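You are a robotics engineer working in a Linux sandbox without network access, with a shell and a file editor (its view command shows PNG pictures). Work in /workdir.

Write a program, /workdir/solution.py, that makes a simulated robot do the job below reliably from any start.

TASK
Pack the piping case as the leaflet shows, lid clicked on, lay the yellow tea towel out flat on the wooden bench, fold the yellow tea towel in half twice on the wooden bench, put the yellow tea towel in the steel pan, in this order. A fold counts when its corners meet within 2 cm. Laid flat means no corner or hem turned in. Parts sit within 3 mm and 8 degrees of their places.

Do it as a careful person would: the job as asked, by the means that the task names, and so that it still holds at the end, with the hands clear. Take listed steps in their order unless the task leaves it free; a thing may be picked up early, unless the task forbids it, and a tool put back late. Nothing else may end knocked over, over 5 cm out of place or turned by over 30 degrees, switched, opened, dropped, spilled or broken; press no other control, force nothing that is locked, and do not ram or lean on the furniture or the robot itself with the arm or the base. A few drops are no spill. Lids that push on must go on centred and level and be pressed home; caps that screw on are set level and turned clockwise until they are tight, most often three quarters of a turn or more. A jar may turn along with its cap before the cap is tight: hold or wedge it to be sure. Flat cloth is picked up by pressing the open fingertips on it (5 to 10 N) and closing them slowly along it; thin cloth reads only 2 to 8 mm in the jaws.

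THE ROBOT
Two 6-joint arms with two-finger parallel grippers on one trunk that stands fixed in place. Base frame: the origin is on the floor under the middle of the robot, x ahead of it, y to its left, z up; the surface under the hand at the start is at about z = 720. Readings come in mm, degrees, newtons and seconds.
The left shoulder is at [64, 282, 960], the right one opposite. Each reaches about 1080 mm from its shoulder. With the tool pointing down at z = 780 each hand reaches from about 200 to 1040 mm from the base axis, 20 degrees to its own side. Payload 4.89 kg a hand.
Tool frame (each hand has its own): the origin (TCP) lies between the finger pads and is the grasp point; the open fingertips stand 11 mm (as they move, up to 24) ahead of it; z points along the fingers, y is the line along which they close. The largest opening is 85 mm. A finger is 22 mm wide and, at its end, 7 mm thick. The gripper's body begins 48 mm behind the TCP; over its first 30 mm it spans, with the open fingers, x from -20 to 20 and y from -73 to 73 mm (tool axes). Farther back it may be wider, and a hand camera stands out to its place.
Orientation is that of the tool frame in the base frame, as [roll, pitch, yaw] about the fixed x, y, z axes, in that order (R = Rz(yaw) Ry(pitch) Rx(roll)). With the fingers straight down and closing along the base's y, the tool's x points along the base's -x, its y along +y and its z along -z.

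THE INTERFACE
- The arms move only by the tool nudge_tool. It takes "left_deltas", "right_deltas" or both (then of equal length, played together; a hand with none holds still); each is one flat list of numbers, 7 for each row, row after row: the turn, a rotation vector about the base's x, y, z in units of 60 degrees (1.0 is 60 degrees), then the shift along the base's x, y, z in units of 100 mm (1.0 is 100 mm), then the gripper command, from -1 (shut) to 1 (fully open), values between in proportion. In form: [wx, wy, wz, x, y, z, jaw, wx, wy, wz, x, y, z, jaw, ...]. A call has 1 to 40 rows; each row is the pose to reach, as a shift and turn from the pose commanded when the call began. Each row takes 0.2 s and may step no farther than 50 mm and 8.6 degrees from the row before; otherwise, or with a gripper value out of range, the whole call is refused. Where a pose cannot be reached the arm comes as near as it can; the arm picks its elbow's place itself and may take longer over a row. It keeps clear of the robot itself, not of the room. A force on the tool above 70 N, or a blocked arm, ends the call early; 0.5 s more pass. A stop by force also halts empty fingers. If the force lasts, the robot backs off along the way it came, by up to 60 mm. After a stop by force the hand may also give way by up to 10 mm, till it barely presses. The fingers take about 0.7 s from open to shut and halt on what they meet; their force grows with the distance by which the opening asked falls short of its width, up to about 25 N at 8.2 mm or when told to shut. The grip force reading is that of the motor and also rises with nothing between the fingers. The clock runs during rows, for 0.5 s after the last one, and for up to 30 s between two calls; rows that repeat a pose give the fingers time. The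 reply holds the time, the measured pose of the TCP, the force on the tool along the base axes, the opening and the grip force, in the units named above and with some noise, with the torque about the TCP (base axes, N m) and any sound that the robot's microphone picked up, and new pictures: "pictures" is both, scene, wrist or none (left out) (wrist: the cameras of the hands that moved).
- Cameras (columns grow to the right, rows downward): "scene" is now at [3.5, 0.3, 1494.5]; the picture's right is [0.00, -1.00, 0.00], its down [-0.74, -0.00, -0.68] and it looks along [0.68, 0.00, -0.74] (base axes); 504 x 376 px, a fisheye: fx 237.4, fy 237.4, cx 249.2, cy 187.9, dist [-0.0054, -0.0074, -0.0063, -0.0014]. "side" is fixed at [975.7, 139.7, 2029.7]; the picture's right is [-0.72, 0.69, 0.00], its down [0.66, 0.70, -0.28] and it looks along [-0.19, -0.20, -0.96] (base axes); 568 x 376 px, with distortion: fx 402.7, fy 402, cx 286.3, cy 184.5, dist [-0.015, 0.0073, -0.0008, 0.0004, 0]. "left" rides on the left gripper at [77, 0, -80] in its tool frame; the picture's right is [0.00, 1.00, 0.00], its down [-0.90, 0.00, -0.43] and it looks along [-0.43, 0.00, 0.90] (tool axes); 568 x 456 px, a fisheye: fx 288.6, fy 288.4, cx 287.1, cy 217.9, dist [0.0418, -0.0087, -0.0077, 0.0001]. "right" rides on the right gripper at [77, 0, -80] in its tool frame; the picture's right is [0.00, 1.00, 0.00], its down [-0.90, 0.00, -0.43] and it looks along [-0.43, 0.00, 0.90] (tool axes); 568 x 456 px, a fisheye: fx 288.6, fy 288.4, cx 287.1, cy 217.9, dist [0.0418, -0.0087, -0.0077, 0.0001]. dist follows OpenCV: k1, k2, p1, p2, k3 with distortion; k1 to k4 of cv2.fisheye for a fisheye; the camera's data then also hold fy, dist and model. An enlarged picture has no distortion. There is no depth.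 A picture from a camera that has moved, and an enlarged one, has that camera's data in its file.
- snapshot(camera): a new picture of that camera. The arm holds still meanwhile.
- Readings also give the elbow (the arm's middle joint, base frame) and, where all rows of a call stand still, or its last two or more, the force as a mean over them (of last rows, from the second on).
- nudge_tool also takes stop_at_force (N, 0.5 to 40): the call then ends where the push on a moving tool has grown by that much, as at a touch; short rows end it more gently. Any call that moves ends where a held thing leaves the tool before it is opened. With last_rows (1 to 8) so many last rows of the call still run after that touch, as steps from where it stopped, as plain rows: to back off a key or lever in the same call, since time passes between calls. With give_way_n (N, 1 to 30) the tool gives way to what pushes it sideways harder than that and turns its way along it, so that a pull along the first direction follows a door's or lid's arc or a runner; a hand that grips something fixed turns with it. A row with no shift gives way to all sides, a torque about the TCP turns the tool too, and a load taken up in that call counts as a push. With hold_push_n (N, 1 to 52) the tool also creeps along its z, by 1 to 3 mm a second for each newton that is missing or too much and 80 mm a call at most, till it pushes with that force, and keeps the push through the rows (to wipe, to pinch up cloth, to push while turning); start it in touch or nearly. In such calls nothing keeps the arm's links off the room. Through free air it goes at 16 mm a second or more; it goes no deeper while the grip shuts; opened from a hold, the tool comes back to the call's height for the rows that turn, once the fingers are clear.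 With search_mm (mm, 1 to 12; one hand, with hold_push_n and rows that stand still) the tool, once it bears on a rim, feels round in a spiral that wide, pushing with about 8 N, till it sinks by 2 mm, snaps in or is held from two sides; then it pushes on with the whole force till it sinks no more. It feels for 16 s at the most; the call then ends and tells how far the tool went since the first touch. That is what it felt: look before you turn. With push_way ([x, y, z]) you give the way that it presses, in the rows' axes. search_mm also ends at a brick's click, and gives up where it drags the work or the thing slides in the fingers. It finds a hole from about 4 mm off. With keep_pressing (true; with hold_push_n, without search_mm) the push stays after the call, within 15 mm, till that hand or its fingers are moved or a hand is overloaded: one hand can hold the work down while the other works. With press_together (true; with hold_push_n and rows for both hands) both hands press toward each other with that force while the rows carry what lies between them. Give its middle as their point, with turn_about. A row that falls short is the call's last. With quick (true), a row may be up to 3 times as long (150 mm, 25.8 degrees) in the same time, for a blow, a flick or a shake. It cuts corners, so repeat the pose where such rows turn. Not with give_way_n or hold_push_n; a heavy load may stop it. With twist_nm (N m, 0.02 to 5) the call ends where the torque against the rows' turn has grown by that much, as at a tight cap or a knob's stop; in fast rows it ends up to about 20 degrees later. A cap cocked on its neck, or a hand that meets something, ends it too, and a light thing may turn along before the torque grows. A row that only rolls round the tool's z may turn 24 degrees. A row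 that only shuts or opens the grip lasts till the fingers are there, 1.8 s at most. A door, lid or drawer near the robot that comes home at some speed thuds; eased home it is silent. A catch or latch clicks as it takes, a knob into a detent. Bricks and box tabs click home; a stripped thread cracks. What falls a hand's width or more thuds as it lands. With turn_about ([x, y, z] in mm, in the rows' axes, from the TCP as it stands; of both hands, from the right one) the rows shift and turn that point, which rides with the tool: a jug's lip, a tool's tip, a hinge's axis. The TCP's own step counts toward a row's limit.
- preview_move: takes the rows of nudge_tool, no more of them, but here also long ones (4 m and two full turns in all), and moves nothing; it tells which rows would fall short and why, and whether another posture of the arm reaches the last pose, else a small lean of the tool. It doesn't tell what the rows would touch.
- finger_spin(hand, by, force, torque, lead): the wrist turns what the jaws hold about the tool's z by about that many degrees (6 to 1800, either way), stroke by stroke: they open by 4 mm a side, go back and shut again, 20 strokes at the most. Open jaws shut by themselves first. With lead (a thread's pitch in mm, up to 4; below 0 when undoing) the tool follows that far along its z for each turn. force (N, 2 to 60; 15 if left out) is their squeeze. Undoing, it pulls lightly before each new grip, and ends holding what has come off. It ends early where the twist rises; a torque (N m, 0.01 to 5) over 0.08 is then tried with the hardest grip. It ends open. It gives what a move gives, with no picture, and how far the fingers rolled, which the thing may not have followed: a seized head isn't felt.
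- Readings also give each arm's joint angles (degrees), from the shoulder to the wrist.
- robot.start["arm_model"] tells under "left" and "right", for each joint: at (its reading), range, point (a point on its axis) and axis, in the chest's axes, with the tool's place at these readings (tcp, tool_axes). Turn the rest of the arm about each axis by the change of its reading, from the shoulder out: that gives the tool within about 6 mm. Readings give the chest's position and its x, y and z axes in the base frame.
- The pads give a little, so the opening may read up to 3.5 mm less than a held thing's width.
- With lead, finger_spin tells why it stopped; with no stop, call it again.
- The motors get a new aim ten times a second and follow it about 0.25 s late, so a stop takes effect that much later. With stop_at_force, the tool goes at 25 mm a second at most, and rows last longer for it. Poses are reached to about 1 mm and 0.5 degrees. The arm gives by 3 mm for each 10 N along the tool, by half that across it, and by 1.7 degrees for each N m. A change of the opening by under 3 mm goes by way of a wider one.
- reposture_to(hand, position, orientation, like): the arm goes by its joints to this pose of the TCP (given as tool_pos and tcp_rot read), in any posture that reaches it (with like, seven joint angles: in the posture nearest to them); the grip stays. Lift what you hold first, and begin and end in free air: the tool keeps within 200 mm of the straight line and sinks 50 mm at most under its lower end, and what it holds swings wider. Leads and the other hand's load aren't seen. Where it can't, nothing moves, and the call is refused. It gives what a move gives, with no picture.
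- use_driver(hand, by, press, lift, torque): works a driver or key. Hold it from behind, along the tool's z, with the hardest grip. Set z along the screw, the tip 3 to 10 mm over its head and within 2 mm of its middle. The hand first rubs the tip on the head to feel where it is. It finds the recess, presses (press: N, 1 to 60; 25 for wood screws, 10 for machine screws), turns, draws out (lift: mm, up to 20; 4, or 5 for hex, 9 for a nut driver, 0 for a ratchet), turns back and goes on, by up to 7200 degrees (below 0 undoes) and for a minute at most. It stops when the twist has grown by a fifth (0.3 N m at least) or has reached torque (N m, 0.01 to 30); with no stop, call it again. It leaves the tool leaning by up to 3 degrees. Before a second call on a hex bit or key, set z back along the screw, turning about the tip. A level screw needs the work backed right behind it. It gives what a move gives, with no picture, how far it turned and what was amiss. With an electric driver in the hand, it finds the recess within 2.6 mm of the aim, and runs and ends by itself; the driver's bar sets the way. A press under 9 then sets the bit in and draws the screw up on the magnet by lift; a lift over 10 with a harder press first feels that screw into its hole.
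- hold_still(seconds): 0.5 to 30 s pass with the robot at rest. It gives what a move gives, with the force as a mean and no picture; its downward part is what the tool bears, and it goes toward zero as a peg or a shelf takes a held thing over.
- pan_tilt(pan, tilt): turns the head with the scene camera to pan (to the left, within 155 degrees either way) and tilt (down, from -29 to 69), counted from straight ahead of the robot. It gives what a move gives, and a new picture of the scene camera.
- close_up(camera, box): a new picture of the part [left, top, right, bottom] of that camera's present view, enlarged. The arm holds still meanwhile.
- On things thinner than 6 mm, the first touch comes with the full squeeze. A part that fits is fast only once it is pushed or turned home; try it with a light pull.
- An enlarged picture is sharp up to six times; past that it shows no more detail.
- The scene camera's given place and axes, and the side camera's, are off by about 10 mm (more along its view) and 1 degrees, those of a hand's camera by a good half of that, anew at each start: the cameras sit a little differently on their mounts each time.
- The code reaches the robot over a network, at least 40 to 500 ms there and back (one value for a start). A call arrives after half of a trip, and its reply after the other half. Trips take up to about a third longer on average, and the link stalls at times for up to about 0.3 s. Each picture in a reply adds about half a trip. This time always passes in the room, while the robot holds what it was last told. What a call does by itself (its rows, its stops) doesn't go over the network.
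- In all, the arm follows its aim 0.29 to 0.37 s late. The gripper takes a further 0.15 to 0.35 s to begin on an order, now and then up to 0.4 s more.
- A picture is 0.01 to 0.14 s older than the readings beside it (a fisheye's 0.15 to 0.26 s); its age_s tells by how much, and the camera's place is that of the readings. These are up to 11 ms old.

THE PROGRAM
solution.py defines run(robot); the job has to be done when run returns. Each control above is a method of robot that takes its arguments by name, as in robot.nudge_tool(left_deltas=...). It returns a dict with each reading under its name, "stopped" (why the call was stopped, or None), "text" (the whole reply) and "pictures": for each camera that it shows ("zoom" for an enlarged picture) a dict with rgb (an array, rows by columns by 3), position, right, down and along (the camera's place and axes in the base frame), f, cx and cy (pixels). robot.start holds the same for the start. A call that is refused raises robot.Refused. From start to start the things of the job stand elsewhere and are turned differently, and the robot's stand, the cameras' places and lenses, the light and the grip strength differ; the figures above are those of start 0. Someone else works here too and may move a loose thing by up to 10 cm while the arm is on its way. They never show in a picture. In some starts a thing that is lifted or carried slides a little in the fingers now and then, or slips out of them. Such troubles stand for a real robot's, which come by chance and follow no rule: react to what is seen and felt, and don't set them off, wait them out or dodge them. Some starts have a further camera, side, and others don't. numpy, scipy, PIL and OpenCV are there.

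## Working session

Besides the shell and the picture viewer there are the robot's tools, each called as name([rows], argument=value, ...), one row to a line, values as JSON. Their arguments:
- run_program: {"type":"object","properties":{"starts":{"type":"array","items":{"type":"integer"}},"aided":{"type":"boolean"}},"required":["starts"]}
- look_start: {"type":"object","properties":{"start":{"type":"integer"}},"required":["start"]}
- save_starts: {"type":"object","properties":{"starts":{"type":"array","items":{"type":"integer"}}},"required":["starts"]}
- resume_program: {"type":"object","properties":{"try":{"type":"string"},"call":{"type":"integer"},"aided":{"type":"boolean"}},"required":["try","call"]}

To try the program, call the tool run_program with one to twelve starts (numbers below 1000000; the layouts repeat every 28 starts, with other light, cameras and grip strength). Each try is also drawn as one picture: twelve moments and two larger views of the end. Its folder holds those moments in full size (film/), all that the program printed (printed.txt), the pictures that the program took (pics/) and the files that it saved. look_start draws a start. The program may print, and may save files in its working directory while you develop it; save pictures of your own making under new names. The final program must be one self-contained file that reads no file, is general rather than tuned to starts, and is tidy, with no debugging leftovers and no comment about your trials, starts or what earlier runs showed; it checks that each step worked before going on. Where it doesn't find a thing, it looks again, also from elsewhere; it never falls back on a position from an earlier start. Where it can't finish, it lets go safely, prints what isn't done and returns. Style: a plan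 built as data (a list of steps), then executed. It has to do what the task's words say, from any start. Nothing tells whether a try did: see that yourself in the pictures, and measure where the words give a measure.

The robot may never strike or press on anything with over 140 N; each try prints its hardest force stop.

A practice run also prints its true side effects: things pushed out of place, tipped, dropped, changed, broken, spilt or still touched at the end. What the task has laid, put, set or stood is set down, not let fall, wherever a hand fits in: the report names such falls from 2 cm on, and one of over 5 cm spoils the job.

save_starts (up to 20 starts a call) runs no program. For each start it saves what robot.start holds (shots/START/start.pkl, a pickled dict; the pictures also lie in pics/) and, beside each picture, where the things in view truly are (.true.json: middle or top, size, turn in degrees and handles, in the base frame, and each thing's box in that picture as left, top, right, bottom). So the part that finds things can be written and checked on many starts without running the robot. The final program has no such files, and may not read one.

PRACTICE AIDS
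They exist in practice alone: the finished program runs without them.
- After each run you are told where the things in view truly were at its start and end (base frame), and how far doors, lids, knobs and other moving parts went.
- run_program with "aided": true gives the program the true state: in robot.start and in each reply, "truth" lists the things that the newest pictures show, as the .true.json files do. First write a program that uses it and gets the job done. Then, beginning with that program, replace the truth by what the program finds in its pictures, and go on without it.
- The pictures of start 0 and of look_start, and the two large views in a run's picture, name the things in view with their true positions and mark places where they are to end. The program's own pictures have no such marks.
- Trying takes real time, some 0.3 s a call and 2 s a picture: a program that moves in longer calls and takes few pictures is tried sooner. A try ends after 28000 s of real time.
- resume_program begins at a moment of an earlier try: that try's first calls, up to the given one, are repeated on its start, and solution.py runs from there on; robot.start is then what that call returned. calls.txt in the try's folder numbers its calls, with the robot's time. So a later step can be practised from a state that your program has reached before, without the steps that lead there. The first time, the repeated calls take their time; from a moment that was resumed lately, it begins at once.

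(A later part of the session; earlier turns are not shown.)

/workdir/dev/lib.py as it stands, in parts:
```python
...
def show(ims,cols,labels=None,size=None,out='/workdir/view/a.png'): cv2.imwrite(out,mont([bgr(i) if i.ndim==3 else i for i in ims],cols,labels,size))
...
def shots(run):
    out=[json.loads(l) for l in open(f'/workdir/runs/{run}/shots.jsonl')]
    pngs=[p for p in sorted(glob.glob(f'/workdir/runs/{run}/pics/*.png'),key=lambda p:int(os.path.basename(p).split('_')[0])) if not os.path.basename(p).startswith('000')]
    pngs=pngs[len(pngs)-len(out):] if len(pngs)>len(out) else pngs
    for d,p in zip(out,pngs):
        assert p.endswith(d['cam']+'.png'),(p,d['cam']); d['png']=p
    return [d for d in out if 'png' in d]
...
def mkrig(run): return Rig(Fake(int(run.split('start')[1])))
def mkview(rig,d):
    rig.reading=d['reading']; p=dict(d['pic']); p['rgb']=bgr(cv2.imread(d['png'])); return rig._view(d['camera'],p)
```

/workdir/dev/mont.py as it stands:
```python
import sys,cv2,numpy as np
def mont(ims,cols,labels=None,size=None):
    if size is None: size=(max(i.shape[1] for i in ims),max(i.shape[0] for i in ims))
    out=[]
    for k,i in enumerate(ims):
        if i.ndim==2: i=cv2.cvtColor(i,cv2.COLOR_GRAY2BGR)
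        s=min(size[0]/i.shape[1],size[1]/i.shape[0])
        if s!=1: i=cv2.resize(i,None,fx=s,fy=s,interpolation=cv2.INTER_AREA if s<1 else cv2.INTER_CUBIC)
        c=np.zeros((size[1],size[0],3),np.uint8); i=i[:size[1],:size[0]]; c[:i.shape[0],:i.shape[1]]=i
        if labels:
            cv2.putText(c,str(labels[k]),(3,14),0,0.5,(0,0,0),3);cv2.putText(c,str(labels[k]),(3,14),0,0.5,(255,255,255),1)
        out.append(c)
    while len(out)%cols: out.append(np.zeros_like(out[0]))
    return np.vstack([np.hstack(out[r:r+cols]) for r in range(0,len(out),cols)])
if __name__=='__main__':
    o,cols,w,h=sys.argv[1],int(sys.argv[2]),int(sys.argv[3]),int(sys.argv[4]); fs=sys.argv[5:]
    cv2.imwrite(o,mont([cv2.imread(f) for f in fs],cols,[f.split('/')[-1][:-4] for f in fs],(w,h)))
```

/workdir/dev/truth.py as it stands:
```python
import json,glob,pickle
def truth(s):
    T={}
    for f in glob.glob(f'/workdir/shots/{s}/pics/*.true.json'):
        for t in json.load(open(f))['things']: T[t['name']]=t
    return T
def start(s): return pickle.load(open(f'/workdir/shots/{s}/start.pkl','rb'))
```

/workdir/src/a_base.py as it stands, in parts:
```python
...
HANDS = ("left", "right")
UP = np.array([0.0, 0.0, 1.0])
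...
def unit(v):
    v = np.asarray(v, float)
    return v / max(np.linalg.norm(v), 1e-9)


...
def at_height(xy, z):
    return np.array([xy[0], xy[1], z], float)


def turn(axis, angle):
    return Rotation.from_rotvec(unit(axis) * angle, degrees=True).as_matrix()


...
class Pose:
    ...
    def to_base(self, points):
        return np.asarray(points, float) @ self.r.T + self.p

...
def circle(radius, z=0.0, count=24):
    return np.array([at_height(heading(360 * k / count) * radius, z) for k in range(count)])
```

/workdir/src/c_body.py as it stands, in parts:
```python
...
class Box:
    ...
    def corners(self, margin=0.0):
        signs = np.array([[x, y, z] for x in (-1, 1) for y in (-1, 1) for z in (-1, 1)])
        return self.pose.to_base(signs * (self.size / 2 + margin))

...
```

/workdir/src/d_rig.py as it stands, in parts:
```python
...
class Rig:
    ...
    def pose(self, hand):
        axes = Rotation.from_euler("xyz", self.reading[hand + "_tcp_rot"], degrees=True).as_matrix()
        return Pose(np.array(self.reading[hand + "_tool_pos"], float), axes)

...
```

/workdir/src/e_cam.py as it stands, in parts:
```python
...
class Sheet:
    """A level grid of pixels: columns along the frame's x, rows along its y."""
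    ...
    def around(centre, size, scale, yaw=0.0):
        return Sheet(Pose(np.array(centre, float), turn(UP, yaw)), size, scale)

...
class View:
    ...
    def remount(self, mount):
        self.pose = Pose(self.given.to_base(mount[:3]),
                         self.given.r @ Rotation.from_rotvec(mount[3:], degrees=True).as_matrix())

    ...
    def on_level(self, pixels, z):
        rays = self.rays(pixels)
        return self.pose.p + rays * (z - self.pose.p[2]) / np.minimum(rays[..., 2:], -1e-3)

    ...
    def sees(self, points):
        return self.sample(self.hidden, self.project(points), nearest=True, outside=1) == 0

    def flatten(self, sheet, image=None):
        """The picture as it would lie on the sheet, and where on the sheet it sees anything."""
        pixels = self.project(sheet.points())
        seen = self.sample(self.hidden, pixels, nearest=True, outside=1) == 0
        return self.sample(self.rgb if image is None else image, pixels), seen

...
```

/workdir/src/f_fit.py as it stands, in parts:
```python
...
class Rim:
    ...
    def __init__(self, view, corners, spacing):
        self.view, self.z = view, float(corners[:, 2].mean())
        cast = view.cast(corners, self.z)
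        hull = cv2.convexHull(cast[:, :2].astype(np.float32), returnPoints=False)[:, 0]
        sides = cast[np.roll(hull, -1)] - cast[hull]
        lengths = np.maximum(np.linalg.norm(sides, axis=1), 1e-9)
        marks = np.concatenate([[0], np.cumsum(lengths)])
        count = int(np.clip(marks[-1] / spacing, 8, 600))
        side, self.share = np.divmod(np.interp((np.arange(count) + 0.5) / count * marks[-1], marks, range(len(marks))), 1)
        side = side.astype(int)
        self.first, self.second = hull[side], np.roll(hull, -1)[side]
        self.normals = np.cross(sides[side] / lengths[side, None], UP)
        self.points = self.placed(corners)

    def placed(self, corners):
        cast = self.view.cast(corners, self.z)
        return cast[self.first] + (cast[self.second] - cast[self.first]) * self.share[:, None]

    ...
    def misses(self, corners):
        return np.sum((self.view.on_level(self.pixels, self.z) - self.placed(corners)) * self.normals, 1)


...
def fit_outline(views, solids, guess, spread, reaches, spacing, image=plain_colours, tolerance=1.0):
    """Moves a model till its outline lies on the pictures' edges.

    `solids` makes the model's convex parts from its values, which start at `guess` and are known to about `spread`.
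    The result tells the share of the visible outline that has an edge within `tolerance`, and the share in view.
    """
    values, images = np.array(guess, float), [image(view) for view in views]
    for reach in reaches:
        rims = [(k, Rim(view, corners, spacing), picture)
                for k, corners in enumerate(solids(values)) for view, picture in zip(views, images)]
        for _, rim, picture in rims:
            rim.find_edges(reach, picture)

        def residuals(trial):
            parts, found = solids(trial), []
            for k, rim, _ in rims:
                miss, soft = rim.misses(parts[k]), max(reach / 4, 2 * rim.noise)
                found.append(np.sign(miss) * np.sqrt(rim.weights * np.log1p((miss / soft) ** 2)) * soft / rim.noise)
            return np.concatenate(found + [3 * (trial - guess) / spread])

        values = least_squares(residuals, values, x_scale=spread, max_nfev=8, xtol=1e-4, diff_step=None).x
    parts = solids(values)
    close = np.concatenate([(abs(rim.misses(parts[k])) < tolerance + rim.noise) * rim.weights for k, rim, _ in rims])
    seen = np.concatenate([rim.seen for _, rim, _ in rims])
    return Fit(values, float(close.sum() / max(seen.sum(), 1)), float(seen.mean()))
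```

View /workdir/view/a.png

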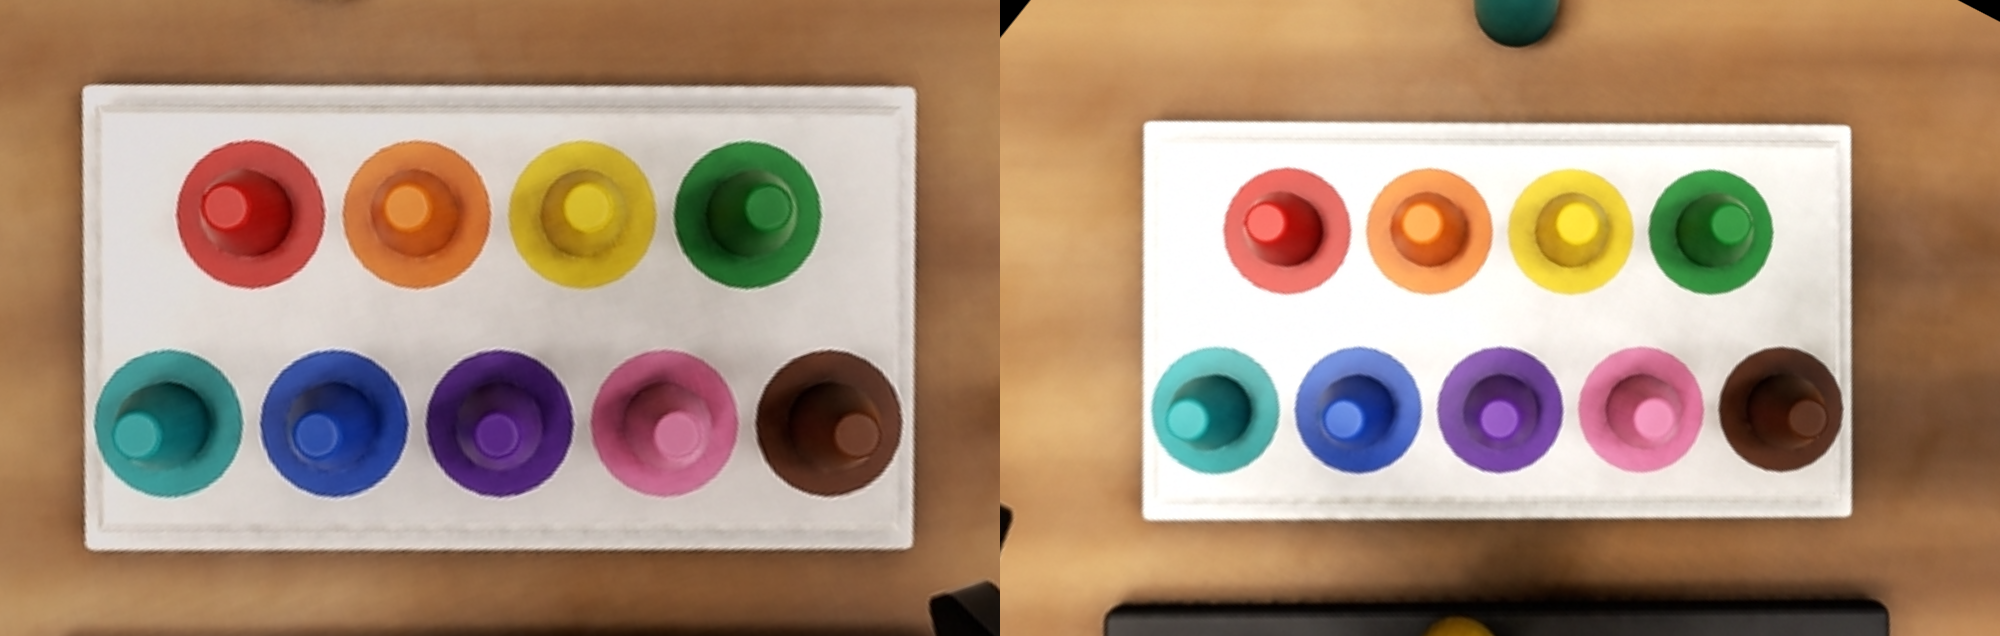

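```bash
cd /workdir && python - <<'E'
s=open('src/f_fit.py').read()
s=s.replace('''        return np.sum((self.view.on_level(self.pixels, self.z) - self.placed(corners)) * self.normals, 1)
''','''        apart = np.sum((self.view.on_level(self.pixels, self.z) - self.placed(corners)) * self.normals, 1)
        return apart * self.height / (self.view.pose.p[2] - self.z)
''')
s=s.replace('''        self.view, self.z = view, float(corners[:, 2].mean())
''','''        self.view, self.z = view, float(corners[:, 2].mean())
        self.height = view.pose.p[2] - self.z
''')
s=s.replace(", diff_step=None","")
open('src/f_fit.py','w').write(s)
E
cat > dev/t_geo.py <<'E'
exec(open('/workdir/dev/lib.py').read())
np.set_printoptions(suppress=True,linewidth=200)
M={}
PEG=np.array([[(k-2)*38,24,0] for k in range(5)]+[[(k-1.5)*38,-24,0] for k in range(4)],float)
for s in (0,1,2,4,7,8,9,11,18,21,22,26):
    r=f'010_start{s}'; S=shots(r); rig=mkrig(r); T=truth(s); C=T['piping case']
    for cam in HANDS:
        V=[mkview(rig,d) for d in S if d['tag'].startswith('case') and d['camera']==cam and d['cam']!='zoom']
        if len(V)<2: continue
        def solids(q):
            for v in V: v.remount(q[3:9])
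            P=Pose(at_height(q[:2],q[9]),turn(UP,q[2])); return [P.to_base(c+circle(q[10])) for c in PEG]
        g=[*C['centre'][:2],C['yaw'],0,0,0,0,0,0,733,17]
        f=fit_outline(V,solids,g,np.array([10,10,3,6,6,6,.6,.6,.6,.1,.1]),(9,6,4,2.5,1.5),3.,tolerance=.3); m0=f.values[3:9]
        W=[mkview(rig,d) for d in S if not d['tag'].startswith('case') and d['camera']==cam and d['cam']!='zoom']
        for v in W: v.remount(f.values[3:9])
        c=at_height(C['centre'],730); V+=[v for v in W if v.sees(c[None])[0] and unit(v.pose.p-c)[2]>.75]
        f=fit_outline(V,solids,f.values,np.array([10,10,3,6,6,6,1,1,1,10,1.]),(3,2,1.5),3.,tolerance=.3)
        print(s,cam[0],len(V),np.round(f.values[:3]-g[:3],2),np.round(m0,2),np.round(f.values[3:9],2),np.round(f.values[9:],2),round(f.agreement,2),round(f.coverage,2)); M[s,cam]=f.values[3:9]
pickle.dump(M,open('/workdir/dev/mounts.pkl','wb'))
E
python dev/t_geo.py
```

```text
0 l 8 [ 0.57 -0.06  0.1 ] [ -5.77   0.29 -10.56   0.28   0.22   0.09] [-6.77 -1.01 -6.43  0.21  0.55 -0.13] [728.74  16.91] 0.95 0.88
1 l 6 [-0.02 -0.52 -0.1 ] [-0.31 -1.06  4.19 -0.13  0.18 -0.16] [-1.53 -1.03  4.38 -0.1   0.53 -0.12] [732.7   16.94] 1.0 0.89
2 l 6 [ 0.03  0.06 -0.2 ] [-2.01 -5.19 -1.05  0.15 -0.25 -0.27] [-1.75 -6.32 -2.3  -0.24 -0.44  0.17] [733.97  16.88] 0.96 0.95
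2 r 5 [-1.09  0.4  -0.06] [ 0.39 -5.19  0.32  0.2  -0.28  0.23] [-0.1  -5.91  1.29  0.07 -0.09  0.03] [732.01  16.73] 0.79 0.99
4 l 5 [-0.39  0.89  0.01] [ 8.71 -0.59  3.06  0.63  0.14  0.56] [ 8.78 -0.45  2.38  0.65  0.24  0.03] [733.85  16.71] 0.94 0.99
7 l 7 [-0.8  -0.18  0.04] [-4.55  4.32  2.85 -0.15 -0.61 -0.05] [-5.13  5.25 -0.04 -0.09 -0.54  0.27] [736.17  16.89] 0.98 0.92
8 l 6 [-0.76 -0.25  0.03] [-2.51 -0.36  1.51 -0.03  0.03 -0.51] [-3.    0.17  1.94  0.15  0.1  -0.26] [732.32  16.93] 0.99 0.94
9 l 4 [-0.23 -0.82 -0.32] [-1.44 -1.55  7.53  0.09 -0.25 -0.14] [-1.26 -0.62  6.02  0.25 -0.33 -0.05] [734.74  16.89] 0.99 1.0
11 l 6 [-0.08  0.86 -0.13] [ 4.3  -4.14 -4.78  0.47  0.1  -0.06] [ 4.13 -4.59 -3.41  0.43  0.01  0.58] [731.6   16.69] 0.86 0.9
18 l 4 [-0.08  0.03 -0.11] [ 1.    0.38 -8.12 -0.46 -0.42 -0.58] [ 1.46  0.3  -7.78 -0.46 -0.44 -1.01] [732.71  16.86] 0.97 0.98
21 l 5 [-0.68  0.25  0.1 ] [-2.53  0.96 10.74  0.12  0.13 -0.13] [-3.29  2.71  6.8   0.33  0.32  0.04] [737.5   16.91] 0.99 0.98
22 l 4 [ 0.08 -0.63 -0.19] [-3.22 -1.1   4.06  0.    0.43  0.11] [-2.16 -2.86  6.77  0.03 -0.    0.57] [730.05  16.61] 0.94 0.98
22 r 5 [0.8  0.2  0.04] [-2.92 -4.57  4.99 -0.03 -0.14  0.26] [-2.96 -3.32  0.09 -0.04 -0.05 -0.12] [738.23  16.81] 0.97 0.91
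26 l 4 [-1.06  0.12 -0.34] [-4.03 -4.85 -2.65  0.07 -0.04  0.12] [-4.45 -4.93 -1.88  0.1   0.06  0.21] [732.33  16.79] 0.92 1.0
26 r 4 [-0.06 -0.88 -0.16] [ 1.64  2.98  4.42  0.12  0.25 -0.14] [1.23 2.21 6.48 0.05 0.31 0.08] [730.93  16.74] 0.93 0.91
```

```bash
cd /workdir && cat > dev/t_tip.py <<'E'
exec(open('/workdir/dev/lib.py').read())
np.set_printoptions(suppress=True,linewidth=200)
M=pickle.load(open('/workdir/dev/mounts.pkl','rb'))
ims=[];lab=[]
for s in (0,1,2,4,18,21,22):
    r=f'010_start{s}'; S=shots(r); rig=mkrig(r); T=truth(s)
    for cam in HANDS:
        if (s,cam) in M: rig.mounts[cam]=M[s,cam]
    for d in S:
        t=T.get(d['tag']+' piping tip')
        if t and t['tilt']>10 and (d['cam']=='zoom' or d['tag'] in('orange','brown')):
            v=mkview(rig,d); im=v.flatten(Sheet.around(t['centre'],(64,64),.2))[0]
            for k in range(0,320,50): im[k,:8]=0; im[:8,k]=0
            ims.append(im); lab.append(f"{s} {d['tag']} {t['yaw']} sl{math.degrees(math.acos(unit(v.pose.p-t['centre'])[2])):.0f}")
for s in (0,2):
    r=f'010_start{s}'; S=shots(r); rig=mkrig(r); T=truth(s); rig.mounts['left']=M[s,'left']
    for d in S:
        t=T.get(d['tag']+' piping tip')
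        if t and t['tilt']<10 and d['cam']=='zoom':
            v=mkview(rig,d); ims.append(v.flatten(Sheet.around(np.array(t['centre'])+[0,0,21],(44,44),44/320))[0]); lab.append(f"{s} {d['tag']} {t['yaw']}")
show(ims,5,lab,(320,320))
E
python dev/t_tip.py
```

```text
(no output)
```

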